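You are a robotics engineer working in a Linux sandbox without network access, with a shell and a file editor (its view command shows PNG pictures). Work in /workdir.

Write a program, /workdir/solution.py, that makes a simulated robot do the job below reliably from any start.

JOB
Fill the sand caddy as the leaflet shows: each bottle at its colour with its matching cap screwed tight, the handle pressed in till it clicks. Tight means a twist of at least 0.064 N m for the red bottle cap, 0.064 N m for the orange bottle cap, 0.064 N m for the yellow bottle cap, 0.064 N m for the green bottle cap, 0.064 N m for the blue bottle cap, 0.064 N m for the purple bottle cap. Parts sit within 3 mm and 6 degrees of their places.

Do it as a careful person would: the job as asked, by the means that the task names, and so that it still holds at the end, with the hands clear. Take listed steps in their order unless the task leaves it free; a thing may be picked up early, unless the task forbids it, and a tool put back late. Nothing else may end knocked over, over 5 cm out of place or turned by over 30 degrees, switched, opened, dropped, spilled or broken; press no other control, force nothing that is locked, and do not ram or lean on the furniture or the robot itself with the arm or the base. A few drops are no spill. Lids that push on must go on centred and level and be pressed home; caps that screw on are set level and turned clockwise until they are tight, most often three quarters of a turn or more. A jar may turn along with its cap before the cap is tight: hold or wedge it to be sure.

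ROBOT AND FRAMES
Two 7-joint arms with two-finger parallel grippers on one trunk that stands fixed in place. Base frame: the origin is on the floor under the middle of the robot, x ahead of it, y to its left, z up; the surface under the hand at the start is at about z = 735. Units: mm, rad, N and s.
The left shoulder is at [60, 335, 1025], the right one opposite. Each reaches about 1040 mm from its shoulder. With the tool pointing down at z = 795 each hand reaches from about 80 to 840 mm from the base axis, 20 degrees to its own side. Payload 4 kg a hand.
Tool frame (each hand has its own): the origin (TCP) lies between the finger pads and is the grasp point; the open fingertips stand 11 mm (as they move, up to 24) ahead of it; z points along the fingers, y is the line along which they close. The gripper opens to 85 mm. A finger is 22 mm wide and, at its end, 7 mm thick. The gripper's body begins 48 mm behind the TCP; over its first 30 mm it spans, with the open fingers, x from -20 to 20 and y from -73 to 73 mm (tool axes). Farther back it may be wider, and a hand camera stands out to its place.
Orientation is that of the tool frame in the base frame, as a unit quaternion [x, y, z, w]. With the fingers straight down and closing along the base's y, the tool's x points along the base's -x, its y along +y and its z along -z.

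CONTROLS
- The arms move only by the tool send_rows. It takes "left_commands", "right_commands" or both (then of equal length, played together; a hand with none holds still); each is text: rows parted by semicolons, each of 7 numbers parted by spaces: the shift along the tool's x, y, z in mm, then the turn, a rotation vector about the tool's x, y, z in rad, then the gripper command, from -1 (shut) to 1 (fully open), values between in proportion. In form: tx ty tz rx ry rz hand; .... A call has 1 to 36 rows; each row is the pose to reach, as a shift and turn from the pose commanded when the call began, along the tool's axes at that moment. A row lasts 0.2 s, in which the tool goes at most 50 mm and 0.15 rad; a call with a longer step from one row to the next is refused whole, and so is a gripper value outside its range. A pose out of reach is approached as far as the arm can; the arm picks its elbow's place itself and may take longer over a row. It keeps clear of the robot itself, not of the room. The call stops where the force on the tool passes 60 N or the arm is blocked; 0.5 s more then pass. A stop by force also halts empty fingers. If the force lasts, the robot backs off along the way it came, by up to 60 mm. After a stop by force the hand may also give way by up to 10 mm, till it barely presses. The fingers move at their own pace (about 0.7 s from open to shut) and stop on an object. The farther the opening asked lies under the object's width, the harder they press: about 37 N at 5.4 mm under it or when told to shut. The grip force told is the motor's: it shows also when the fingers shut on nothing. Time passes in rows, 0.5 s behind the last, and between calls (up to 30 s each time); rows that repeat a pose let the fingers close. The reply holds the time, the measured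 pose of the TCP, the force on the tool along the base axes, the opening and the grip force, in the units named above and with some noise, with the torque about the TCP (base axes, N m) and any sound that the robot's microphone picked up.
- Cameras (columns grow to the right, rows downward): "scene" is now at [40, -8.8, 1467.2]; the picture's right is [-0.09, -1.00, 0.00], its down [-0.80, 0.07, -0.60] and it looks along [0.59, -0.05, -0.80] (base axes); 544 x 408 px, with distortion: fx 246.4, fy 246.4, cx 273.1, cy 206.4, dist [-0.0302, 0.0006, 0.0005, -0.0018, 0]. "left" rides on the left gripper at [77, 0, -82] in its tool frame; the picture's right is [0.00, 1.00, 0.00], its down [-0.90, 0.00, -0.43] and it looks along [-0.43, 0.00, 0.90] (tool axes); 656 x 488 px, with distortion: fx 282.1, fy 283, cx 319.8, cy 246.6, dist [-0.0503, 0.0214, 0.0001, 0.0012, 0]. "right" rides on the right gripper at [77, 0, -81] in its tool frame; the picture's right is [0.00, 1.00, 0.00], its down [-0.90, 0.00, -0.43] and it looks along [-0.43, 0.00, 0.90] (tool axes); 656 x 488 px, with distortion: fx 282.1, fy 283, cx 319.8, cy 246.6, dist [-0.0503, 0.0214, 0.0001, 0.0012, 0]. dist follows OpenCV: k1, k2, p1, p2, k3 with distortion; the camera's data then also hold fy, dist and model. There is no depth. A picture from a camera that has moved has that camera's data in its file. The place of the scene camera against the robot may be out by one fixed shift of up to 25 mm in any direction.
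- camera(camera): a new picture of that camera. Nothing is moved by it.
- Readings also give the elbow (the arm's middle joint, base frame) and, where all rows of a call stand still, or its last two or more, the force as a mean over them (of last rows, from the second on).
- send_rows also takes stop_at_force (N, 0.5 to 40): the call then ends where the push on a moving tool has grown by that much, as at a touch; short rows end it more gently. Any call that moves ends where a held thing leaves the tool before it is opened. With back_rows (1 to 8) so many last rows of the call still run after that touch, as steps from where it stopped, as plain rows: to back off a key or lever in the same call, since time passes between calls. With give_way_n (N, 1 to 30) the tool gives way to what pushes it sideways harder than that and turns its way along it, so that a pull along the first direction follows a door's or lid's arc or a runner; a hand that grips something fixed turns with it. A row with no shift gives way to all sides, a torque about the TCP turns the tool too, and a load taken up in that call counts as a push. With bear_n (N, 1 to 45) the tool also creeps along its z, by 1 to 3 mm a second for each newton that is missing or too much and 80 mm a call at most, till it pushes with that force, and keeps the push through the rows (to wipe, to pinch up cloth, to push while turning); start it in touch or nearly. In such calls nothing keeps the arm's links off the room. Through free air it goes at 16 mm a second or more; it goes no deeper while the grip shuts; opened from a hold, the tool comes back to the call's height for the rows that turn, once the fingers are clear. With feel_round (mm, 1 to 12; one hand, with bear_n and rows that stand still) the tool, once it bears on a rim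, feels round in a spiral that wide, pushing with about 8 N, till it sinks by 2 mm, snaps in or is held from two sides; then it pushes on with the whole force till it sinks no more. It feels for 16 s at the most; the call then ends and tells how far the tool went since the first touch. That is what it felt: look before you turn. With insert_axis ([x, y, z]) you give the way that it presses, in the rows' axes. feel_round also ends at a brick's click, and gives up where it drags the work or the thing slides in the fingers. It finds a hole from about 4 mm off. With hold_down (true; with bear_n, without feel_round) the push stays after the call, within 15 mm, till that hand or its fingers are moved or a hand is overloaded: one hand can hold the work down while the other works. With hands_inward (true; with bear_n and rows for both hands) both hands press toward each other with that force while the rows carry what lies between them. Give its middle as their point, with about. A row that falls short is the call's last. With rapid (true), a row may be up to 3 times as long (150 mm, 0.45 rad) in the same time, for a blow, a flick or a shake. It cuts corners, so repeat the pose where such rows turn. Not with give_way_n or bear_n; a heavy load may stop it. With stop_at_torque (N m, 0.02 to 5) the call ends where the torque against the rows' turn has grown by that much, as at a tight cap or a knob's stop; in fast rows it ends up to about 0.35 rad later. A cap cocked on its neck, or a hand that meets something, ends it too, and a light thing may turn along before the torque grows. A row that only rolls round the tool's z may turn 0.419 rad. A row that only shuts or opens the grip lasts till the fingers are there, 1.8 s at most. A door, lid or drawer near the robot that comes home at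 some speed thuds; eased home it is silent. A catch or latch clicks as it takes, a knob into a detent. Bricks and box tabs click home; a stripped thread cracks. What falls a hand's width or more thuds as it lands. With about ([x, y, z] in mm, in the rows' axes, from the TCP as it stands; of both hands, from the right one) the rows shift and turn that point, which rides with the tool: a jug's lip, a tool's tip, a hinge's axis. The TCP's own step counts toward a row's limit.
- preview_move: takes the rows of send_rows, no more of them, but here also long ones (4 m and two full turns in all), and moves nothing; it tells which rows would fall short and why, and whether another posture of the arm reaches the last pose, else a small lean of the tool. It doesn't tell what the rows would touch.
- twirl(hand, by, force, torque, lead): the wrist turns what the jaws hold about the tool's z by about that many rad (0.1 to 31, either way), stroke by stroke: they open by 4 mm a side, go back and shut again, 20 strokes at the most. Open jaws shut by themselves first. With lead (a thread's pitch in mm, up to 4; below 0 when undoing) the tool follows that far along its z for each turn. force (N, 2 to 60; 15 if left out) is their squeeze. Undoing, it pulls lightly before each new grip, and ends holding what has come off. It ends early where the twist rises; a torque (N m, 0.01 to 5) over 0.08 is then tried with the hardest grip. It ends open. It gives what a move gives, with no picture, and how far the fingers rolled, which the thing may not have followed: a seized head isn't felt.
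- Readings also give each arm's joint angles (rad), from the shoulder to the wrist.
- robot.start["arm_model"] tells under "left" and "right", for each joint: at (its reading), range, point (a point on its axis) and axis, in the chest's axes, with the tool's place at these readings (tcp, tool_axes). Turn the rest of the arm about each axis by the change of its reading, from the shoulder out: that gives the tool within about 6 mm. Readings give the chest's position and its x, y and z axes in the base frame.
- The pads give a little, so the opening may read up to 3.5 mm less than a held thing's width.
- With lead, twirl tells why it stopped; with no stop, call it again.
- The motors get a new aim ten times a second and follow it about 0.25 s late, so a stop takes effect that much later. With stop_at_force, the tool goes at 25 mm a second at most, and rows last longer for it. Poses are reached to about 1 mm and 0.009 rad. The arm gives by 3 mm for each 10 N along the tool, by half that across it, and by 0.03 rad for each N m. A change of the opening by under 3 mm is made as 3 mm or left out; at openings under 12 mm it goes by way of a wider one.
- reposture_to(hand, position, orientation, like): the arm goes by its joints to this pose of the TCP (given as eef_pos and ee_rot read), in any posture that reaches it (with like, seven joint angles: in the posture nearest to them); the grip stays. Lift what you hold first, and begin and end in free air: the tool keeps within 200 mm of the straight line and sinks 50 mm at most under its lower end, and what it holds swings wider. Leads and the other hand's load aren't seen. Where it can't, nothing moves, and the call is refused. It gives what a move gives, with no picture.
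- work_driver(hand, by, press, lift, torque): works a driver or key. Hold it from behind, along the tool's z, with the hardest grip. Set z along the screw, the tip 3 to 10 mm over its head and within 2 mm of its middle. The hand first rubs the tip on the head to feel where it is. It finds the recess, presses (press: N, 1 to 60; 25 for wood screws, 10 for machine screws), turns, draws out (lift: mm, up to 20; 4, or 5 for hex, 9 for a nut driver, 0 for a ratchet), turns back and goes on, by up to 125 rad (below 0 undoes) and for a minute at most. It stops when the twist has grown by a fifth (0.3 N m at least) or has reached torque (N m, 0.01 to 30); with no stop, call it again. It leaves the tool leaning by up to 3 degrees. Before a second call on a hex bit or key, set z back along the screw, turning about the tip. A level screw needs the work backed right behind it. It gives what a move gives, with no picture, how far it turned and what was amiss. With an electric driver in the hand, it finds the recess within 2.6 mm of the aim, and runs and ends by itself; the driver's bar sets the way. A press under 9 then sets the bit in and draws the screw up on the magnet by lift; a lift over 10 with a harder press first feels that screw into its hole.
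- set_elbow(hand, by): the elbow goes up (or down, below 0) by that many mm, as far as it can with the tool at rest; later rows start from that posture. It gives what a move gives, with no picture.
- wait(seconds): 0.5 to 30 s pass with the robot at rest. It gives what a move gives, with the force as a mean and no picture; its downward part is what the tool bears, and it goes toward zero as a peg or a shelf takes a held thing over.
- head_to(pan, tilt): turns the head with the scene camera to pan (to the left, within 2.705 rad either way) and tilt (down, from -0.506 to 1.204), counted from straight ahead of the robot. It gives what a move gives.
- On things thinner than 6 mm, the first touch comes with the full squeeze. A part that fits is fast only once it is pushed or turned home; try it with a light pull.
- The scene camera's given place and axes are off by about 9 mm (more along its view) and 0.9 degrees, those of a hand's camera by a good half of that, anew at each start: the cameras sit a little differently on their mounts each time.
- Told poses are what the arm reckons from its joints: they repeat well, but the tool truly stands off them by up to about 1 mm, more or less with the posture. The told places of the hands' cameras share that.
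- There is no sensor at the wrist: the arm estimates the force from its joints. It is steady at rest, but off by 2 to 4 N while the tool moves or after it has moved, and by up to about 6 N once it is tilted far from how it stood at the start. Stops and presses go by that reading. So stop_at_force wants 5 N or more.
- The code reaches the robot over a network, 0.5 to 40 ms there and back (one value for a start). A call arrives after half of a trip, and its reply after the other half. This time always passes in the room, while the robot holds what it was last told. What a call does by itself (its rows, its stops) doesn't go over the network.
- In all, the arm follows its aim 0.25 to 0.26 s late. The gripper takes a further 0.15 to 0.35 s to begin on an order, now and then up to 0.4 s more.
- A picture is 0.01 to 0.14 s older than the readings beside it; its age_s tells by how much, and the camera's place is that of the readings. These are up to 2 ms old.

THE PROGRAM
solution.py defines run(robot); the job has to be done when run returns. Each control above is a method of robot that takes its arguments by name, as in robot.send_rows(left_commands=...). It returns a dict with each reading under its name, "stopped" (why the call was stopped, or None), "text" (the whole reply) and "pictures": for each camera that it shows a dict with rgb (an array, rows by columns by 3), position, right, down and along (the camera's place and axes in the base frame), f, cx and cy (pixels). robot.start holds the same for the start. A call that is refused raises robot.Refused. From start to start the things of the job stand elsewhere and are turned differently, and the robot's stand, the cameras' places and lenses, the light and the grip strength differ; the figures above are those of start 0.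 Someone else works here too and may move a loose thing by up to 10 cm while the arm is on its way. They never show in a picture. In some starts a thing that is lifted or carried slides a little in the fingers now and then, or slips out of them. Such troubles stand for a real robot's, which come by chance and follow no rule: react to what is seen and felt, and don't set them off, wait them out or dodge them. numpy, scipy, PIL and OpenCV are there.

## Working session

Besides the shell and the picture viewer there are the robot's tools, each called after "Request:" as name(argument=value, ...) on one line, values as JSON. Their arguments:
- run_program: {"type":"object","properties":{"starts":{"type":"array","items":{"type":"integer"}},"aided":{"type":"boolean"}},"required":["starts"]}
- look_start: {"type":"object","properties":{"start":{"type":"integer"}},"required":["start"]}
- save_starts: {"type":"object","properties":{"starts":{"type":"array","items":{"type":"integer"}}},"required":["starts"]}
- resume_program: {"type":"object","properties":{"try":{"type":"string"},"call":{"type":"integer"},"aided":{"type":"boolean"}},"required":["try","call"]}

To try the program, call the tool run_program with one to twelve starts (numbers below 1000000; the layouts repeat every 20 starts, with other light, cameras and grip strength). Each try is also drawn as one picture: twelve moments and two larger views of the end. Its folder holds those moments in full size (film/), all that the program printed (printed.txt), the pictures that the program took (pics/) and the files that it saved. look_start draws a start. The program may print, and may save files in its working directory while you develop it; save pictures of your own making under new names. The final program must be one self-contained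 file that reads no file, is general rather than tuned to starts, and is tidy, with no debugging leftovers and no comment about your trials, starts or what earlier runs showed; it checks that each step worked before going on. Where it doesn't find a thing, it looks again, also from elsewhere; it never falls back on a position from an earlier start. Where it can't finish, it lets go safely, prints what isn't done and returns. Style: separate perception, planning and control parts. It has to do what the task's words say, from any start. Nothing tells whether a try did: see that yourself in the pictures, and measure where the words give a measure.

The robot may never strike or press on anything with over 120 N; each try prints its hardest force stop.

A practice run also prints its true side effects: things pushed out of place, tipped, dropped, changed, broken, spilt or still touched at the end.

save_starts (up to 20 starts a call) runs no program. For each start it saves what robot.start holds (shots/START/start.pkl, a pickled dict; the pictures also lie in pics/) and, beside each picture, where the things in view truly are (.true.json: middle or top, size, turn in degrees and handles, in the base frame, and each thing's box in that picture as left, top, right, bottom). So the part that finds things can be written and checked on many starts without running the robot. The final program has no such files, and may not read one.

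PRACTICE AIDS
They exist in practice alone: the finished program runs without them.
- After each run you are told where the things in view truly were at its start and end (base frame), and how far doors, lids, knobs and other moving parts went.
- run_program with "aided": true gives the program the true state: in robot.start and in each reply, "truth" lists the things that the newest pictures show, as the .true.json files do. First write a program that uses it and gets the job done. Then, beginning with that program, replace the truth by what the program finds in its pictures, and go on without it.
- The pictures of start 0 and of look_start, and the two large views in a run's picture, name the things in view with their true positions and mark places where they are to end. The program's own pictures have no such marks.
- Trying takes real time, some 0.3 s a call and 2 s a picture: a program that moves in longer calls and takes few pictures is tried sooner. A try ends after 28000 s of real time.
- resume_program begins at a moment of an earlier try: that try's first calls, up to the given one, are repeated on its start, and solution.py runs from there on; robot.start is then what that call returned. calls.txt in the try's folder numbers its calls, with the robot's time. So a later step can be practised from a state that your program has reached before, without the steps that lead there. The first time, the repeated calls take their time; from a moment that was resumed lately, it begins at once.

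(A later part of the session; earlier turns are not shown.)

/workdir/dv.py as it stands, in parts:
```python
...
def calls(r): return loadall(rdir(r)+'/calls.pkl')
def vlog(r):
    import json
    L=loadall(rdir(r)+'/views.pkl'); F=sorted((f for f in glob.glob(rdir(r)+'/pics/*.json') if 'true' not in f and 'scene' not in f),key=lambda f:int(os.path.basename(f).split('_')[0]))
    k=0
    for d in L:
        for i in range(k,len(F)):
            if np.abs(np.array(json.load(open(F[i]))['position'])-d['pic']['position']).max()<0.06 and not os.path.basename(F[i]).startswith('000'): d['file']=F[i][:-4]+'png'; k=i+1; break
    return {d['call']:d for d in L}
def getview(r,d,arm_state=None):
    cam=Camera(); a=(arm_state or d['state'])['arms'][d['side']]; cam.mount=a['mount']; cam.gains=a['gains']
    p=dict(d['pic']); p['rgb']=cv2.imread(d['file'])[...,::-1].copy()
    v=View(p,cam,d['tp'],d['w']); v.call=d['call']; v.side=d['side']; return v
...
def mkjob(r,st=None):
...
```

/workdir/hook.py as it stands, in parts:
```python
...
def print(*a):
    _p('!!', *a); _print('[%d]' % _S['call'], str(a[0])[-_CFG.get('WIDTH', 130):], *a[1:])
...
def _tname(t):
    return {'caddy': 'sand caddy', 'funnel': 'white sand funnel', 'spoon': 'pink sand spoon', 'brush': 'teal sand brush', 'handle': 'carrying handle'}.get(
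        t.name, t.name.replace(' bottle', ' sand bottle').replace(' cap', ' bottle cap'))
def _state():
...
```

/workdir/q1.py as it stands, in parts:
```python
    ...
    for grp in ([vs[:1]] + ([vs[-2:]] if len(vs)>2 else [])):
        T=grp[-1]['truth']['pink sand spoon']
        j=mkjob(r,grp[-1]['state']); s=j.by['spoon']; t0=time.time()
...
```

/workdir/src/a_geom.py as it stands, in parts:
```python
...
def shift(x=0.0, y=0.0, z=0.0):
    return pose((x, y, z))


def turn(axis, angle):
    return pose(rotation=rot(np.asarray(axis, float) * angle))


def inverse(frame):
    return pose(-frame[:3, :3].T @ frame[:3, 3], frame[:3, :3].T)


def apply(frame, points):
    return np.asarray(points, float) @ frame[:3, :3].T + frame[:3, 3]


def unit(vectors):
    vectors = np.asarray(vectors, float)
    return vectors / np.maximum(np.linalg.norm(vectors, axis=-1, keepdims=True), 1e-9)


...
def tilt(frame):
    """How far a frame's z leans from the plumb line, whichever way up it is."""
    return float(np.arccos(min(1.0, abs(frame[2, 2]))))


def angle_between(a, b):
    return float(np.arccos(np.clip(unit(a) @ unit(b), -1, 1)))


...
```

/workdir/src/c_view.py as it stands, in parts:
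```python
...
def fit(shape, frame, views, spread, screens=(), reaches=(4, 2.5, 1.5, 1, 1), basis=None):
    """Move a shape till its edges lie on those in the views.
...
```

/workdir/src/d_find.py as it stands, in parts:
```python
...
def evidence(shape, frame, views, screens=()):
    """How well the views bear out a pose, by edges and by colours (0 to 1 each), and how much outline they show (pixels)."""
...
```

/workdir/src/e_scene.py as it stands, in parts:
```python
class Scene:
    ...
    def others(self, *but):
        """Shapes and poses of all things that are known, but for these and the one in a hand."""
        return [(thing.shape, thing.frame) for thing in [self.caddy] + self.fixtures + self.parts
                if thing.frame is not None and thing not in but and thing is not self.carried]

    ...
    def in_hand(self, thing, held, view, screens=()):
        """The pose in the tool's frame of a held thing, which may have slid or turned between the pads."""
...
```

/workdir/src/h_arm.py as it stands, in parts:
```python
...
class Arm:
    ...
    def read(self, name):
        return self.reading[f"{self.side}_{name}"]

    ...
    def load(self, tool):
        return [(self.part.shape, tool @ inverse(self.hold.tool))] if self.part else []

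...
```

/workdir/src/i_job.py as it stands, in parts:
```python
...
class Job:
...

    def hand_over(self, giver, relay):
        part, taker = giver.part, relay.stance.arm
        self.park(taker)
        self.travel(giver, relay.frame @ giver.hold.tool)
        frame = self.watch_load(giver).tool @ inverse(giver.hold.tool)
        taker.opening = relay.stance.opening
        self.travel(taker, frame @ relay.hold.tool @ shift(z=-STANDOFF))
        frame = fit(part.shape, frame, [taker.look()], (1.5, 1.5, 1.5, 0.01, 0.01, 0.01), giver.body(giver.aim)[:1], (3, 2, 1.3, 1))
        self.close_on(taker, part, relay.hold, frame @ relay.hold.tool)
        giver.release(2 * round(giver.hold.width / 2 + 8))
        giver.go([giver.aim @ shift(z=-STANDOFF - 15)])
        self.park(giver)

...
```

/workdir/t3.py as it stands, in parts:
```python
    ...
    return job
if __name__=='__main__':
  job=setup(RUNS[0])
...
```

```bash
cd /workdir && cat > ih.py <<'E'
exec(open('dv.py').read())
import sys
def tname(n): return {'caddy': 'sand caddy', 'funnel': 'white sand funnel', 'spoon': 'pink sand spoon', 'brush': 'teal sand brush', 'handle': 'carrying handle'}.get(n, n.replace(' bottle', ' sand bottle').replace(' cap', ' bottle cap'))
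def cases(runs):
    for r in runs:
        V=vlog(r); C={c['call']:c for c in calls(r)}
        for k,d in V.items():
            a=d['state']['arms'][d['side']]
            if a['part'] and d['stack'][-1] in('line_up','hand_over') and 'file' in d:
                T={t['name']:t for t in C[k]['reply'].get('truth') or []}.get(tname(a['part']))
                yield r,d,T
if __name__=='__main__':
    runs=[os.path.basename(r) for r in sorted(glob.glob('runs/014*')+glob.glob('runs/016*'))]
    n=0; E={}
    for r,d,T in cases(runs):
        j=mkjob(r,d['state']); arm=[a for a in j.arms if a.side==d['side']][0]; v=getview(r,d); p=arm.part
        held0=inverse(arm.hold.tool)
        held,rating=j.scene.in_hand(p,held0,v)
        F0,F=v.tool@held0,v.tool@held; n+=1
        mv=np.linalg.norm(apply(F,p.shape.centre)-apply(F0,p.shape.centre)); tn=np.degrees(angle_between(F[:3,2],F0[:3,2]))
        if T is None:
            if mv>2 or tn>3: print(r,d['call'],p.name,'moved %.1f turned %.1f rating %.2f no truth'%(mv,tn,rating))
            continue
        e0,e=(apply(G,p.shape.centre)-T['centre'] for G in (F0,F))
        E.setdefault(p.name.split()[-1],[]).append(np.r_[e0,e,np.degrees(tilt(F0))-T['tilt'],np.degrees(tilt(F))-T['tilt']])
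        if mv>2 or tn>3 or np.linalg.norm(e)>2.6 or abs(np.degrees(tilt(F))-T['tilt'])>3.5: print(r,d['call'],p.name,'moved %.1f turned %.1f rating %.2f'%(mv,tn,rating),'err before',e0,'after',e,'tilt %.0f -> %.0f true %s'%(np.degrees(tilt(F0)),np.degrees(tilt(F)),T['tilt']))
    for k,e in E.items(): print(k,len(e),np.sqrt((np.array(e)**2).mean(0)))
E
time OMP_NUM_THREADS=1 python ih.py
```

```text
014_start40 331 purple bottle moved 10.4 turned 2.8 rating 0.70 err before [ 1.05 -0.22 15.12] after [ 2.81 -0.82  4.85] tilt 0 -> 2 true 0
014_start40 333 purple bottle moved 0.8 turned 1.5 rating 0.84 err before [1.96 0.03 5.47] after [ 2.73 -0.    5.55] tilt 0 -> 2 true 3
014_start40 335 purple bottle moved 0.1 turned 0.3 rating 0.83 err before [ 2.82 -0.74  4.87] after [ 2.82 -0.69  4.8 ] tilt 0 -> 1 true 2
014_start40 437 spoon moved 2.1 turned 0.4 rating 0.59 err before [ 2.78 -0.99 -0.52] after [ 0.73 -1.27 -0.21] tilt 0 -> 0 true 0
014_start40 439 spoon moved 2.0 turned 3.8 rating 0.53 err before [ 1.98 -0.67 -0.78] after [ 0.05 -0.19 -1.09] tilt 0 -> 4 true 3
014_start40 464 spoon moved 11.5 turned 3.0 rating 0.72 err before [-1.36 -0.64  0.48] after [ -2.92  -0.9  -10.95] tilt 0 -> 3 true 0
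014_start40 466 spoon moved 3.1 turned 11.9 rating 0.75 err before [-0.4  -1.19 -0.4 ] after [-0.38 -1.1  -3.51] tilt 0 -> 12 true 0
014_start40 498 handle moved 2.8 turned 2.6 rating 1.31 no truth
014_start40 509 handle moved 3.0 turned 0.8 rating 0.98 no truth
014_start41 88 red bottle moved 0.5 turned 0.5 rating 0.77 err before [ 0.23 -1.07 -3.21] after [ 0.28 -1.53 -2.93] tilt 0 -> 0 true 0
014_start41 90 red bottle moved 0.5 turned 0.1 rating 0.78 err before [-0.13 -1.97 -2.33] after [ 0.05 -1.98 -1.9 ] tilt 1 -> 0 true 0
014_start41 98 red bottle moved 0.3 turned 0.1 rating 0.75 err before [ 0.75 -1.44 -2.51] after [ 0.83 -1.52 -2.21] tilt 0 -> 0 true 0
014_start41 128 orange bottle moved 0.1 turned 0.4 rating 0.79 err before [-0.03 -1.07 -2.37] after [-0.01 -1.21 -2.38] tilt 0 -> 0 true 1
014_start41 130 orange bottle moved 0.1 turned 0.2 rating 0.88 err before [-0.   -1.52 -2.47] after [ 0.02 -1.39 -2.42] tilt 0 -> 0 true 0
014_start41 167 yellow bottle moved 0.4 turned 0.6 rating 0.73 err before [-0.48 -0.29 -2.65] after [-0.36 -0.65 -2.57] tilt 0 -> 1 true 0
014_start41 283 green bottle moved 0.3 turned 0.1 rating 0.73 err before [ 0.85 -1.85 -1.37] after [ 0.75 -1.9  -1.68] tilt 0 -> 0 true 0
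014_start41 298 blue bottle moved 0.3 turned 0.1 rating 0.90 err before [-0.06 -0.86 -2.55] after [-0.09 -1.13 -2.76] tilt 0 -> 0 true 0
014_start41 315 purple bottle moved 1.0 turned 0.1 rating 0.82 err before [ 0.36 -1.05 -2.35] after [-0.49 -1.19 -2.93] tilt 0 -> 0 true 0
014_start41 317 purple bottle moved 0.5 turned 0.4 rating 0.76 err before [-0.32 -0.91 -3.74] after [-0.35 -1.15 -3.27] tilt 0 -> 1 true 0
014_start41 357 blue cap moved 0.7 turned 179.9 rating 0.88 err before [ 0.49  1.3  -0.11] after [ 0.78  0.75 -0.44] tilt 90 -> 90 true 90
014_start41 372 blue cap moved 4.1 turned 173.3 rating 0.80 err before [-0.58 -0.55  1.8 ] after [-0.75 -0.69 -2.29] tilt 0 -> 7 true 180
014_start41 374 blue cap moved 0.5 turned 173.5 rating 0.90 err before [-0.79 -0.92 -2.03] after [-0.86 -0.88 -2.5 ] tilt 0 -> 7 true 173
014_start41 379 blue cap moved 1.0 turned 179.5 rating 0.80 err before [-0.64 -0.83 -4.66] after [-1.28 -0.22 -4.11] tilt 0 -> 0 true 180
014_start41 381 blue cap moved 0.4 turned 179.7 rating 0.90 err before [-1.57  0.47 -3.71] after [-1.41  0.29 -3.43] tilt 0 -> 1 true 180
014_start41 386 blue cap moved 0.2 turned 179.9 rating 0.79 err before [-0.96  0.09 -3.34] after [-0.99  0.   -3.13] tilt 0 -> 0 true 179
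014_start41 388 blue cap moved 0.3 turned 180.0 rating 0.84 err before [-1.37 -0.52 -3.93] after [-1.18 -0.67 -3.79] tilt 0 -> 0 true 179
014_start41 393 blue cap moved 0.1 turned 179.9 rating 0.84 err before [-0.87 -0.76 -2.79] after [-0.88 -0.68 -2.7 ] tilt 0 -> 0 true 179
014_start41 395 blue cap moved 0.1 turned 179.9 rating 0.86 err before [-0.59 -0.39 -2.8 ] after [-0.5  -0.49 -2.76] tilt 0 -> 1 true 179
014_start41 400 blue cap moved 0.2 turned 179.9 rating 0.80 err before [-0.65 -0.84 -3.16] after [-0.64 -0.92 -3.03] tilt 0 -> 0 true 179
014_start41 402 blue cap moved 0.1 turned 179.9 rating 0.86 err before [-0.55 -0.37 -3.13] after [-0.47 -0.38 -3.13] tilt 0 -> 0 true 179
014_start41 407 blue cap moved 0.1 turned 179.9 rating 0.81 err before [-1.12 -0.37 -3.03] after [-1.2  -0.34 -2.98] tilt 0 -> 0 true 179
014_start41 409 blue cap moved 0.1 turned 179.8 rating 0.85 err before [-0.89 -0.94 -2.98] after [-0.81 -0.99 -2.99] tilt 1 -> 1 true 179
014_start41 414 blue cap moved 0.1 turned 179.9 rating 0.82 err before [-0.7  -0.48 -2.5 ] after [-0.67 -0.51 -2.39] tilt 0 -> 0 true 179
014_start41 416 blue cap moved 0.2 turned 180.0 rating 0.88 err before [-0.68 -0.33 -3.29] after [-0.73 -0.26 -3.41] tilt 0 -> 0 true 179
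014_start41 421 blue cap moved 0.1 turned 179.9 rating 0.80 err before [-0.3  -0.8  -3.31] after [-0.35 -0.79 -3.26] tilt 0 -> 0 true 179
014_start41 423 blue cap moved 0.1 turned 180.0 rating 0.83 err before [-0.24 -0.94 -3.16] after [-0.21 -0.93 -3.27] tilt 0 -> 0 true 179
014_start41 428 blue cap moved 0.0 turned 180.0 rating 0.78 err before [-1.03 -0.89 -2.67] after [-1.06 -0.87 -2.64] tilt 0 -> 0 true 179
014_start41 430 blue cap moved 0.1 turned 179.9 rating 0.84 err before [-0.3  -0.76 -3.15] after [-0.33 -0.73 -3.26] tilt 0 -> 0 true 179
014_start41 432 blue cap moved 0.1 turned 179.9 rating 0.88 err before [-0.36 -0.69 -3.36] after [-0.35 -0.75 -3.33] tilt 0 -> 0 true 179
014_start41 437 blue cap moved 0.1 turned 179.9 rating 0.82 err before [-0.71 -0.82 -3.33] after [-0.72 -0.77 -3.27] tilt 0 -> 0 true 179
014_start41 439 blue cap moved 0.1 turned 179.9 rating 0.86 err before [-0.5  -0.57 -3.27] after [-0.5  -0.62 -3.31] tilt 0 -> 0 true 179
014_start42 336 brush moved 3.5 turned 0.7 rating 1.03 err before [1.2  0.66 3.5 ] after [0.12 0.09 0.26] tilt 0 -> 1 true 1
014_start45 148 red cap moved 0.4 turned 179.9 rating 0.79 err before [-0.14  0.1   0.46] after [0.09 0.32 0.73] tilt 90 -> 90 true 90
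014_start45 164 red cap moved 0.7 turned 179.5 rating 0.88 err before [-1.12 -0.07 -2.4 ] after [-1.7  -0.14 -1.95] tilt 0 -> 1 true 180
014_start45 166 red cap moved 0.4 turned 179.5 rating 0.95 err before [-0.65 -0.23 -1.46] after [-0.52 -0.27 -1.04] tilt 0 -> 1 true 179
014_start45 171 red cap moved 0.4 turned 179.8 rating 0.88 err before [-0.85  0.03 -0.65] after [-0.66 -0.17 -0.36] tilt 0 -> 0 true 178
014_start45 173 red cap moved 0.2 turned 179.9 rating 0.95 err before [-0.69 -0.86 -0.36] after [-0.61 -0.81 -0.19] tilt 0 -> 0 true 179
014_start45 178 red cap moved 0.2 turned 180.0 rating 0.92 err before [-0.53 -0.1  -0.59] after [-0.44 -0.22 -0.47] tilt 0 -> 0 true 179
014_start45 180 red cap moved 0.1 turned 180.0 rating 0.96 err before [-0.85 -0.2  -0.17] after [-0.79 -0.11 -0.11] tilt 0 -> 0 true 178
014_start45 185 red cap moved 0.1 turned 180.0 rating 0.87 err before [-0.68 -0.02 -1.11] after [-0.67 -0.13 -1.07] tilt 0 -> 0 true 178
014_start45 187 red cap moved 0.1 turned 179.9 rating 0.95 err before [-0.2  -1.04 -0.87] after [-0.19 -0.94 -0.86] tilt 0 -> 0 true 179
014_start45 192 red cap moved 0.1 turned 180.0 rating 0.95 err before [-0.17 -0.74 -0.56] after [-0.15 -0.83 -0.56] tilt 0 -> 0 true 179
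014_start45 194 red cap moved 0.1 turned 179.9 rating 0.93 err before [-0.61 -0.12 -1.06] after [-0.62 -0.04 -1.05] tilt 0 -> 0 true 178
014_start45 199 red cap moved 0.1 turned 180.0 rating 0.91 err before [-0.31 -0.53 -0.95] after [-0.29 -0.62 -0.92] tilt 0 -> 0 true 178
014_start45 201 red cap moved 0.1 turned 180.0 rating 0.97 err before [-0.02 -0.65 -0.42] after [-0.06 -0.58 -0.44] tilt 0 -> 0 true 179
014_start45 206 red cap moved 0.2 turned 179.9 rating 0.95 err before [-0.06 -0.78 -1.04] after [-0.13 -0.77 -0.86] tilt 0 -> 0 true 179
014_start45 208 red cap moved 0.1 turned 179.9 rating 0.96 err before [-0.16 -0.66 -0.86] after [-0.14 -0.62 -0.81] tilt 0 -> 0 true 179
014_start45 213 red cap moved 0.1 turned 179.9 rating 0.95 err before [-0.56 -0.35 -0.61] after [-0.51 -0.41 -0.58] tilt 0 -> 0 true 178
014_start45 215 red cap moved 0.1 turned 179.9 rating 0.96 err before [-0.03 -0.5  -1.08] after [-0.   -0.49 -1.02] tilt 0 -> 0 true 178
014_start45 220 red cap moved 0.0 turned 180.0 rating 0.90 err before [-0.92 -0.52 -0.32] after [-0.9  -0.56 -0.3 ] tilt 0 -> 1 true 178
014_start45 222 red cap moved 0.0 turned 180.0 rating 0.97 err before [-0.76 -0.98 -1.1 ] after [-0.76 -0.95 -1.07] tilt 0 -> 0 true 178
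014_start45 227 red cap moved 0.0 turned 179.9 rating 0.95 err before [-0.77 -0.44 -0.07] after [-0.76 -0.45 -0.1 ] tilt 0 -> 0 true 178
014_start45 229 red cap moved 0.1 turned 179.9 rating 0.98 err before [-0.67 -0.48 -0.8 ] after [-0.65 -0.46 -0.76] tilt 0 -> 0 true 179
014_start49 188 red bottle moved 1.3 turned 0.6 rating 0.84 err before [0.4  0.19 3.55] after [ 0.65 -1.08  3.17] tilt 0 -> 0 true 1
014_start49 384 blue cap moved 0.3 turned 179.6 rating 0.79 err before [-0.39 -0.2  -1.08] after [-0.5  -0.15 -1.38] tilt 90 -> 90 true 90
014_start49 399 blue cap moved 1.9 turned 180.0 rating 0.92 err before [-1.69  0.54  0.7 ] after [-0.07 -0.47  0.33] tilt 0 -> 0 true 179
014_start49 401 blue cap moved 0.0 turned 179.8 rating 0.92 err before [-0.29  0.24  0.02] after [-0.25  0.21  0.02] tilt 0 -> 0 true 179
014_start49 406 blue cap moved 0.0 turned 179.8 rating 0.94 err before [-0.14  0.1  -0.37] after [-0.14  0.14 -0.39] tilt 0 -> 0 true 179
014_start49 408 blue cap moved 0.2 turned 179.9 rating 0.98 err before [ 0.65 -0.16  0.31] after [ 0.52 -0.11  0.2 ] tilt 0 -> 0 true 179
014_start49 413 blue cap moved 0.1 turned 180.0 rating 0.98 err before [-0.53  0.61 -0.09] after [-0.43  0.59 -0.03] tilt 0 -> 0 true 179
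014_start49 415 blue cap moved 0.1 turned 179.9 rating 0.98 err before [ 0.05  0.31 -0.33] after [-0.06  0.33 -0.41] tilt 0 -> 0 true 179
014_start49 420 blue cap moved 0.1 turned 179.7 rating 1.01 err before [-0.47 -0.35 -0.11] after [-0.36 -0.38 -0.05] tilt 0 -> 0 true 179
014_start49 422 blue cap moved 0.1 turned 179.9 rating 0.99 err before [-0.04 -0.36  0.16] after [-0.13 -0.32  0.11] tilt 0 -> 0 true 179
014_start49 427 blue cap moved 0.1 turned 179.9 rating 1.00 err before [-0.25  0.17 -0.09] after [-0.16  0.12 -0.04] tilt 0 -> 0 true 179
014_start49 429 blue cap moved 0.1 turned 179.9 rating 0.95 err before [ 0.25 -0.25  0.26] after [ 0.19 -0.2   0.23] tilt 0 -> 0 true 179
014_start49 434 blue cap moved 0.1 turned 180.0 rating 0.97 err before [-0.24 -0.09 -0.27] after [-0.17 -0.13 -0.22] tilt 0 -> 0 true 179
014_start49 436 blue cap moved 0.2 turned 179.9 rating 1.02 err before [ 0.35 -0.43  0.38] after [ 0.22 -0.4   0.3 ] tilt 0 -> 0 true 179
014_start49 441 blue cap moved 0.2 turned 179.9 rating 0.95 err before [-0.14 -0.01  0.09] after [-0.   -0.05  0.16] tilt 0 -> 0 true 179
014_start49 443 blue cap moved 0.2 turned 180.0 rating 1.01 err before [-0.05 -0.23  0.18] after [-0.17 -0.18  0.1 ] tilt 0 -> 0 true 179
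014_start49 448 blue cap moved 0.1 turned 180.0 rating 1.01 err before [-0.37 -0.18  0.1 ] after [-0.3  -0.21  0.14] tilt 0 -> 0 true 179
014_start49 450 blue cap moved 0.1 turned 179.9 rating 0.96 err before [-0.47  0.64 -0.27] after [-0.43  0.67 -0.24] tilt 0 -> 0 true 179
014_start49 455 blue cap moved 0.1 turned 179.8 rating 1.01 err before [0.18 0.47 0.16] after [0.2  0.42 0.18] tilt 0 -> 0 true 179
014_start49 457 blue cap moved 0.1 turned 179.9 rating 1.00 err before [ 0.01  0.4  -0.22] after [-0.06  0.46 -0.27] tilt 0 -> 0 true 179
014_start49 462 blue cap moved 0.1 turned 180.0 rating 1.02 err before [0.29 0.09 0.04] after [0.35 0.05 0.1 ] tilt 0 -> 0 true 179
014_start49 464 blue cap moved 0.1 turned 180.0 rating 1.00 err before [-0.33  0.14 -0.62] after [-0.4   0.18 -0.67] tilt 0 -> 0 true 179
014_start54 310 blue cap moved 0.5 turned 179.2 rating 0.79 err before [0.27 0.7  0.15] after [0.07 1.   0.57] tilt 90 -> 89 true 90
014_start54 323 blue cap moved 0.4 turned 179.8 rating 0.92 err before [ 1.18 -0.02  0.  ] after [ 0.87  0.09 -0.13] tilt 0 -> 0 true 179
014_start54 325 blue cap moved 0.1 turned 179.9 rating 0.91 err before [-0.28  0.56 -0.03] after [-0.34  0.61 -0.12] tilt 0 -> 0 true 180
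014_start54 330 blue cap moved 0.1 turned 180.0 rating 0.87 err before [-0.43  0.43 -0.42] after [-0.52  0.46 -0.51] tilt 0 -> 0 true 180
014_start54 332 blue cap moved 0.1 turned 179.9 rating 0.93 err before [-0.12  0.86  0.09] after [-0.11  0.91  0.05] tilt 0 -> 0 true 180
014_start54 337 blue cap moved 0.1 turned 180.0 rating 0.88 err before [ 0.3   0.61 -0.05] after [ 0.2   0.63 -0.13] tilt 0 -> 0 true 180
014_start54 339 blue cap moved 0.1 turned 180.0 rating 0.86 err before [-0.51  0.82  0.07] after [-0.5   0.9   0.02] tilt 0 -> 0 true 179
014_start54 344 blue cap moved 0.1 turned 180.0 rating 0.91 err before [-0.34  1.08 -0.07] after [-0.4   1.04 -0.1 ] tilt 0 -> 0 true 180
014_start54 346 blue cap moved 0.1 turned 179.9 rating 0.91 err before [-0.39  0.43 -0.61] after [-0.32  0.43 -0.58] tilt 0 -> 0 true 180
014_start54 351 blue cap moved 0.1 turned 179.9 rating 0.88 err before [-0.52  0.22  0.02] after [-0.58  0.21  0.01] tilt 0 -> 0 true 180
014_start54 353 blue cap moved 0.1 turned 179.9 rating 0.95 err before [-0.18  0.34 -0.19] after [-0.1   0.39 -0.18] tilt 0 -> 0 true 180
014_start54 358 blue cap moved 0.1 turned 179.9 rating 0.89 err before [-0.33  0.22  0.03] after [-0.45  0.2  -0.04] tilt 0 -> 0 true 180
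014_start54 360 blue cap moved 0.1 turned 180.0 rating 0.88 err before [-0.27  0.69 -0.14] after [-0.18  0.74 -0.13] tilt 0 -> 0 true 179
014_start54 365 blue cap moved 0.1 turned 180.0 rating 0.84 err before [0.4  0.92 0.08] after [0.3  0.89 0.05] tilt 0 -> 0 true 180
014_start54 367 blue cap moved 0.2 turned 180.0 rating 0.92 err before [-0.42  1.01 -0.76] after [-0.29  0.99 -0.67] tilt 0 -> 0 true 179
014_start54 372 blue cap moved 0.1 turned 179.9 rating 0.85 err before [ 0.39  1.29 -0.77] after [ 0.3   1.24 -0.78] tilt 0 -> 0 true 180
014_start54 374 blue cap moved 0.1 turned 179.9 rating 0.95 err before [-0.4   0.33  0.02] after [-0.37  0.39  0.01] tilt 0 -> 0 true 180
014_start54 379 blue cap moved 0.0 turned 180.0 rating 0.87 err before [ 0.19  0.77 -0.19] after [ 0.17  0.72 -0.18] tilt 0 -> 0 true 179
014_start54 381 blue cap moved 0.1 turned 179.9 rating 0.95 err before [0.18 0.8  0.02] after [0.27 0.8  0.07] tilt 0 -> 0 true 180
014_start54 386 blue cap moved 0.1 turned 179.9 rating 0.80 err before [-0.25  0.73  0.17] after [-0.32  0.7   0.15] tilt 0 -> 0 true 179
014_start54 388 blue cap moved 0.1 turned 179.9 rating 0.88 err before [ 0.17  0.29 -0.45] after [ 0.25  0.32 -0.43] tilt 0 -> 0 true 179
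014_start57 357 spoon moved 1.2 turned 5.5 rating 0.63 err before [-0.35  0.1  -1.72] after [-0.41  0.84 -2.68] tilt 0 -> 6 true 1
014_start59 247 green cap moved 0.5 turned 3.1 rating 1.21 err before [-0.47  0.36 -1.2 ] after [-0.72 -0.08 -1.06] tilt 0 -> 4 true 1
014_start59 271 blue cap moved 0.2 turned 179.7 rating 0.86 err before [-0.32  1.2   0.06] after [-0.13  1.19 -0.07] tilt 90 -> 90 true 90
014_start59 286 blue cap moved 0.6 turned 179.8 rating 0.87 err before [ 0.58 -0.6   0.1 ] after [ 0.07 -0.72 -0.17] tilt 0 -> 0 true 180
014_start59 288 blue cap moved 0.2 turned 179.9 rating 0.87 err before [ 0.22 -0.21  0.33] after [ 0.12 -0.2   0.2 ] tilt 0 -> 0 true 179
014_start59 293 blue cap moved 0.2 turned 179.9 rating 0.87 err before [-0.02 -0.   -0.2 ] after [-0.14  0.09 -0.33] tilt 0 -> 0 true 180
014_start59 295 blue cap moved 0.1 turned 179.9 rating 0.89 err before [-0.19 -0.32 -0.13] after [-0.2  -0.3  -0.19] tilt 0 -> 0 true 179
014_start59 300 blue cap moved 0.1 turned 180.0 rating 0.94 err before [-0.29 -0.05 -0.29] after [-0.34 -0.06 -0.33] tilt 0 -> 0 true 179
014_start59 302 blue cap moved 0.0 turned 179.9 rating 0.89 err before [-0.7  -0.41 -0.33] after [-0.69 -0.44 -0.33] tilt 0 -> 0 true 179
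014_start59 307 blue cap moved 0.0 turned 179.9 rating 0.88 err before [-0.32 -0.93  0.07] after [-0.33 -0.9   0.06] tilt 0 -> 0 true 179
014_start59 309 blue cap moved 0.0 turned 180.0 rating 0.90 err before [-0.53  0.3   0.36] after [-0.54  0.33  0.33] tilt 0 -> 0 true 179
014_start59 314 blue cap moved 0.0 turned 180.0 rating 0.88 err before [-0.54 -0.82 -0.56] after [-0.54 -0.85 -0.56] tilt 0 -> 0 true 179
014_start59 316 blue cap moved 0.1 turned 180.0 rating 0.87 err before [ 0.   -0.4  -0.06] after [-0.02 -0.34 -0.08] tilt 0 -> 0 true 179
014_start59 321 blue cap moved 3.4 turned 173.4 rating 0.84 err before [-0.05 -0.09 -3.58] after [-0.1  -0.26 -0.17] tilt 0 -> 7 true 179
014_start59 323 blue cap moved 0.6 turned 173.8 rating 0.96 err before [-0.07  0.36 -0.13] after [-0.12  0.48 -0.68] tilt 0 -> 6 true 174
014_start59 325 blue cap moved 0.1 turned 179.9 rating 0.81 err before [-0.23 -0.37 -0.23] after [-0.16 -0.42 -0.18] tilt 0 -> 0 true 180
014_start59 330 blue cap moved 0.1 turned 180.0 rating 0.78 err before [-0.37 -0.71 -0.58] after [-0.41 -0.68 -0.61] tilt 0 -> 0 true 180
014_start59 332 blue cap moved 0.0 turned 180.0 rating 0.77 err before [-0.17  0.08  0.48] after [-0.18  0.1   0.44] tilt 0 -> 0 true 179
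014_start59 337 blue cap moved 0.8 turned 173.6 rating 0.85 err before [-0.18 -0.29 -0.45] after [-0.09 -0.49  0.31] tilt 0 -> 6 true 179
014_start59 339 blue cap moved 0.7 turned 173.9 rating 0.96 err before [-0.23 -0.58  0.12] after [-0.33 -0.38 -0.55] tilt 0 -> 6 true 175
014_start59 344 blue cap moved 0.1 turned 180.0 rating 0.79 err before [-0.01  0.07 -0.17] after [-0.02  0.11 -0.21] tilt 0 -> 0 true 180
014_start59 346 blue cap moved 0.0 turned 179.8 rating 0.83 err before [-0.21  0.12 -0.11] after [-0.22  0.14 -0.15] tilt 0 -> 0 true 180
014_start59 351 blue cap moved 0.0 turned 180.0 rating 0.82 err before [-0.73 -0.56 -0.65] after [-0.75 -0.54 -0.67] tilt 0 -> 0 true 180
014_start59 353 blue cap moved 0.0 turned 180.0 rating 0.82 err before [-0.21  0.33 -0.08] after [-0.22  0.35 -0.09] tilt 0 -> 0 true 179
016_start64 228 purple bottle moved 4.8 turned 14.4 rating 0.75 err before [ 1.11 -0.17 -0.35] after [-2.92  1.78  1.49] tilt 0 -> 14 true 0
016_start64 230 purple bottle moved 0.1 turned 0.2 rating 0.73 err before [-3.38  2.06  0.41] after [-3.42  2.07  0.49] tilt 0 -> 0 true 15
016_start64 232 purple bottle moved 0.0 turned 0.1 rating 0.76 err before [-3.51  1.8   0.39] after [-3.47  1.81  0.42] tilt 0 -> 0 true 15
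016_start64 298 purple bottle moved 5.4 turned 14.9 rating 0.75 err before [ 0.43 -0.07  0.55] after [-4.22  2.2   2.18] tilt 0 -> 15 true 1
016_start64 300 purple bottle moved 0.1 turned 0.1 rating 0.74 err before [-4.    1.65  0.81] after [-4.05  1.67  0.81] tilt 0 -> 0 true 15
016_start64 302 purple bottle moved 0.1 turned 0.0 rating 0.73 err before [-4.18  2.75  0.11] after [-4.13  2.74  0.17] tilt 0 -> 0 true 15
016_start64 368 purple bottle moved 4.8 turned 14.7 rating 0.78 err before [-0.14  0.44 -0.45] after [-3.85  2.16  2.09] tilt 0 -> 14 true 0
016_start64 370 purple bottle moved 0.1 turned 0.2 rating 0.78 err before [-4.11  1.91  0.78] after [-4.16  1.93  0.79] tilt 0 -> 0 true 15
016_start64 372 purple bottle moved 0.1 turned 0.2 rating 0.79 err before [-3.68  1.84  0.5 ] after [-3.63  1.8   0.51] tilt 0 -> 0 true 15
016_start64 557 funnel moved 3.3 turned 1.0 rating 0.56 err before [ 0.19 -0.04 -6.3 ] after [-2.1  -0.88 -4.1 ] tilt 0 -> 1 true 0
016_start64 559 funnel moved 0.4 turned 0.2 rating 0.64 err before [-2.01 -0.6  -3.97] after [-2.32 -0.44 -4.16] tilt 0 -> 0 true 1
016_start67 198 red cap moved 0.8 turned 3.6 rating 1.05 err before [ 0.68  1.32 -0.7 ] after [ 0.56  0.6  -0.9 ] tilt 0 -> 4 true 0
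016_start67 200 red cap moved 0.2 turned 0.3 rating 1.09 err before [ 0.61 -0.11 -0.62] after [ 0.53 -0.28 -0.73] tilt 0 -> 0 true 4
016_start68 180 orange cap moved 0.8 turned 3.1 rating 1.08 err before [-0.83  0.09 -0.4 ] after [-0.6   0.06 -1.13] tilt 0 -> 3 true 0
016_start68 392 spoon moved 0.9 turned 0.3 rating 0.57 err before [-0.2   0.15 -3.52] after [-1.04  0.02 -3.29] tilt 0 -> 0 true 0
016_start68 394 spoon moved 3.2 turned 8.1 rating 0.54 err before [-1.58  0.37 -2.88] after [ 1.08 -0.16 -4.5 ] tilt 0 -> 8 true 1
016_start68 408 funnel moved 1.5 turned 1.5 rating 0.56 err before [-1.48 -1.29 -3.4 ] after [-1.85 -2.37 -2.44] tilt 0 -> 1 true 0
016_start68 410 funnel moved 0.4 turned 0.1 rating 0.55 err before [-2.28 -2.17 -2.96] after [-2.2  -1.96 -2.6 ] tilt 0 -> 0 true 2
016_start73 147 orange cap moved 0.3 turned 3.6 rating 1.08 err before [ 0.5  -0.12  0.1 ] after [ 0.28 -0.32 -0.06] tilt 0 -> 4 true 0
016_start73 223 blue bottle moved 4.3 turned 2.0 rating 0.74 err before [-0.11 -0.17  3.85] after [-0.53 -0.18 -0.42] tilt 0 -> 2 true 3
016_start73 342 spoon moved 1.1 turned 0.3 rating 0.55 err before [-0.71 -0.71 -3.32] after [-1.78 -0.99 -3.01] tilt 0 -> 1 true 1
016_start73 344 spoon moved 3.2 turned 8.1 rating 0.49 err before [-1.7  -0.85 -3.74] after [ 0.85 -0.57 -5.58] tilt 0 -> 8 true 0
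016_start73 358 funnel moved 1.6 turned 1.8 rating 0.46 err before [-0.76 -2.07 -3.  ] after [-0.91 -3.25 -1.95] tilt 0 -> 2 true 1
016_start73 360 funnel moved 0.5 turned 0.1 rating 0.43 err before [-0.45 -3.56 -2.48] after [-0.49 -3.32 -2.07] tilt 0 -> 0 true 2
016_start75 106 red bottle moved 4.3 turned 0.8 rating 0.86 err before [ 0.34 -1.26  3.85] after [ 0.26 -0.24 -0.3 ] tilt 0 -> 1 true 1
016_start75 413 spoon moved 0.8 turned 0.1 rating 0.63 err before [-1.93  0.14 -3.52] after [-2.62 -0.17 -3.34] tilt 0 -> 1 true 1
016_start75 415 spoon moved 0.3 turned 0.0 rating 0.44 err before [-2.55  0.37 -2.84] after [-2.24  0.51 -2.93] tilt 0 -> 0 true 1
016_start76 372 spoon moved 2.5 turned 2.0 rating 0.57 err before [-0.39  1.8  -3.52] after [-0.39  0.96 -1.17] tilt 0 -> 2 true 0
016_start76 374 spoon moved 0.6 turned 0.1 rating 0.43 err before [-0.23  1.1  -2.04] after [-0.25  1.69 -2.18] tilt 0 -> 0 true 3
016_start78 398 purple cap moved 0.8 turned 3.4 rating 1.22 err before [ 0.41  0.04 -0.5 ] after [0.74 0.19 0.2 ] tilt 0 -> 4 true 1
bottle 234 [0.86 0.74 1.57 0.98 0.84 1.2  2.41 2.9 ]
cap 279 [  0.64   0.61   1.12   0.63   0.59   1.08 108.09 107.86]
brush 22 [0.7  0.66 0.93 0.7  0.63 0.45 0.39 0.36]
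spoon 20 [1.27 0.91 2.13 1.23 0.81 3.48 1.   3.87]
funnel 20 [1.02 1.31 2.18 1.15 1.47 1.74 0.7  0.87]
real	4m24.921s
user	4m22.681s
sys	0m1.286s
```

```bash
cd /workdir && cat > q1.py <<'E'
exec(open('ih.py').read().split("if __name__")[0])
runs=[os.path.basename(r) for r in sorted(glob.glob('runs/014*')+glob.glob('runs/016*'))][int(sys.argv[1])::2]
out=[]
for r,d,T in cases(runs):
    if T is None or T['tilt']>150: continue
    j=mkjob(r,d['state']); arm=[a for a in j.arms if a.side==d['side']][0]; view=getview(r,d); thing=arm.part
    held=inverse(arm.hold.tool); screens=j.scene.others(thing); pinch=view.tool@shift(z=12)
    def attempt(frame,spread,reaches):
        frame=fit(thing.shape,frame,[view],spread,screens,reaches,pinch)
        e,c,l=evidence(thing.shape,frame,[view],screens)
        return [e,c,l,np.degrees(tilt(frame))-T['tilt'],*(apply(frame,thing.shape.centre)-T['centre']),np.degrees(angle_between(frame[:3,2],(view.tool@held)[:3,2]))]
    down=unit(-view.tool[2,:3]*(1,0,1))
    R=[attempt(view.tool@held,(1.5,0.7,0.7,0.008,0.02,0.008),(2.5,1.5,1,0.7))]
    R+=[attempt(pinch@shift(*down*s)@inverse(pinch)@view.tool@held,(1.5,0.7,4,0.008,0.02,0.008),(4,3,2,1.3,1,0.7)) for s in (0,5,10,15)]
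    R+=[attempt(pinch@shift(*down*2)@turn(Y,a)@inverse(pinch)@view.tool@held,(4,0.7,4,0.008,0.15,0.008),(4,3,2,1.3,1,0.7)) for a in (0,0.15,-0.15,0.35,-0.35)]
    out.append((r,d['call'],thing.name,np.array(R)))
pickle.dump(out,open('/tmp/ih%s.pkl'%sys.argv[1],'wb'))
E
(OMP_NUM_THREADS=1 python q1.py 0 & OMP_NUM_THREADS=1 python q1.py 1; wait)
cat > e1.py <<'E'
import pickle,numpy as np
np.set_printoptions(precision=2,suppress=True,linewidth=200)
D=sum([pickle.load(open('/tmp/ih%d.pkl'%k,'rb')) for k in (0,1)],[])
print(len(D))
for r,c,n,R in D:
    sc=R[:,0]*(0.5+R[:,1]); ln=R[:,0]*(R[:,2]+20)
    k=5+sc[5:].argmax(); t=1+sc[1:5].argmax()
    if (sc[k]>1.1*sc[:5].max() and R[k,7]>3) or abs(R[0,3])>4.5:
        print('ROT',r[4:],c,n,'tilt err %.0f -> %.0f'%(R[0,3],R[k,3]),'ratio %.2f edges %.2f len %.2f col %.2f'%(sc[k]/sc[:5].max(),R[k,0]/R[:5,0].max(),ln[k]/ln[:5].max(),R[k,1]/R[sc[:5].argmax(),1]))
    if (sc[t]>1.06*sc[0] and abs(R[t,6]-R[0,6])>2) or abs(R[0,6])>3.9:
        print('   SLIDE',r[4:],c,n,'z err %.1f -> %.1f'%(R[0,6],R[t,6]),'ratio %.2f edges %.2f len %.2f col %.2f'%(sc[t]/sc[0],R[t,0]/R[0,0],ln[t]/ln[0],R[t,1]/R[0,1]))
E
python e1.py | head -60
```

```text
473
   SLIDE start40 331 purple bottle z err 15.0 -> -1.2 ratio 2.27 edges 1.89 len 1.85 col 1.39
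   SLIDE start40 333 purple bottle z err 5.5 -> 2.9 ratio 1.06 edges 1.04 len 1.02 col 1.03
   SLIDE start40 335 purple bottle z err 4.8 -> 2.0 ratio 1.03 edges 1.03 len 1.00 col 1.01
   SLIDE start40 464 spoon z err 0.3 -> -3.1 ratio 1.21 edges 1.18 len 1.13 col 1.05
ROT start40 466 spoon tilt err 0 -> 12 ratio 1.12 edges 0.78 len 0.71 col 1.95
   SLIDE start42 336 brush z err 2.7 -> 0.6 ratio 1.12 edges 1.12 len 1.13 col 1.00
ROT start59 195 green bottle tilt err 0 -> 14 ratio 1.11 edges 0.81 len 0.78 col 1.75
ROT start59 247 green cap tilt err -1 -> 3 ratio 1.11 edges 1.12 len 1.08 col 0.98
ROT start68 180 orange cap tilt err 0 -> 3 ratio 1.11 edges 1.13 len 1.12 col 0.97
ROT start68 222 yellow cap tilt err -1 -> 2 ratio 1.18 edges 1.18 len 1.17 col 1.00
ROT start73 147 orange cap tilt err 0 -> 4 ratio 1.12 edges 1.11 len 1.06 col 1.03
   SLIDE start73 223 blue bottle z err 3.7 -> -0.1 ratio 1.10 edges 1.13 len 1.12 col 0.96
   SLIDE start73 225 blue bottle z err -1.2 -> 1.0 ratio 1.06 edges 1.04 len 1.05 col 1.03
ROT start73 344 spoon tilt err 0 -> 8 ratio 1.12 edges 1.03 len 1.04 col 1.32
   SLIDE start76 372 spoon z err -3.4 -> 0.2 ratio 1.14 edges 1.21 len 1.03 col 0.88
ROT start41 213 orange cap tilt err 1 -> 3 ratio 1.10 edges 1.08 len 1.07 col 1.02
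ROT start49 360 green cap tilt err -1 -> 2 ratio 1.11 edges 1.08 len 1.04 col 1.04
ROT start64 228 purple bottle tilt err 0 -> 14 ratio 1.13 edges 0.80 len 0.76 col 1.82
ROT start64 230 purple bottle tilt err -15 -> -15 ratio 1.00 edges 1.00 len 1.00 col 1.00
ROT start64 232 purple bottle tilt err -15 -> -12 ratio 0.93 edges 0.92 len 0.94 col 1.03
ROT start64 300 purple bottle tilt err -15 -> 0 ratio 1.00 edges 1.32 len 1.38 col 0.63
ROT start64 302 purple bottle tilt err -15 -> -4 ratio 0.95 edges 0.97 len 0.97 col 0.98
ROT start64 368 purple bottle tilt err 1 -> 14 ratio 1.12 edges 0.80 len 0.77 col 1.78
ROT start64 370 purple bottle tilt err -15 -> -15 ratio 1.00 edges 1.00 len 1.00 col 1.00
ROT start64 372 purple bottle tilt err -15 -> -12 ratio 0.91 edges 0.90 len 0.92 col 1.03
ROT start64 502 purple cap tilt err 0 -> 3 ratio 1.10 edges 1.10 len 1.09 col 1.01
   SLIDE start64 540 spoon z err -0.9 -> -12.6 ratio 1.07 edges 0.96 len 0.99 col 1.26
   SLIDE start64 557 funnel z err -6.0 -> -3.5 ratio 2.75 edges 2.30 len 2.31 col 1.62
   SLIDE start64 559 funnel z err -4.2 -> -5.2 ratio 1.03 edges 1.04 len 1.05 col 0.98
ROT start67 198 red cap tilt err 0 -> 3 ratio 1.12 edges 1.11 len 1.10 col 1.00
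ROT start78 398 purple cap tilt err 0 -> 3 ratio 1.18 edges 1.19 len 1.15 col 0.98
```

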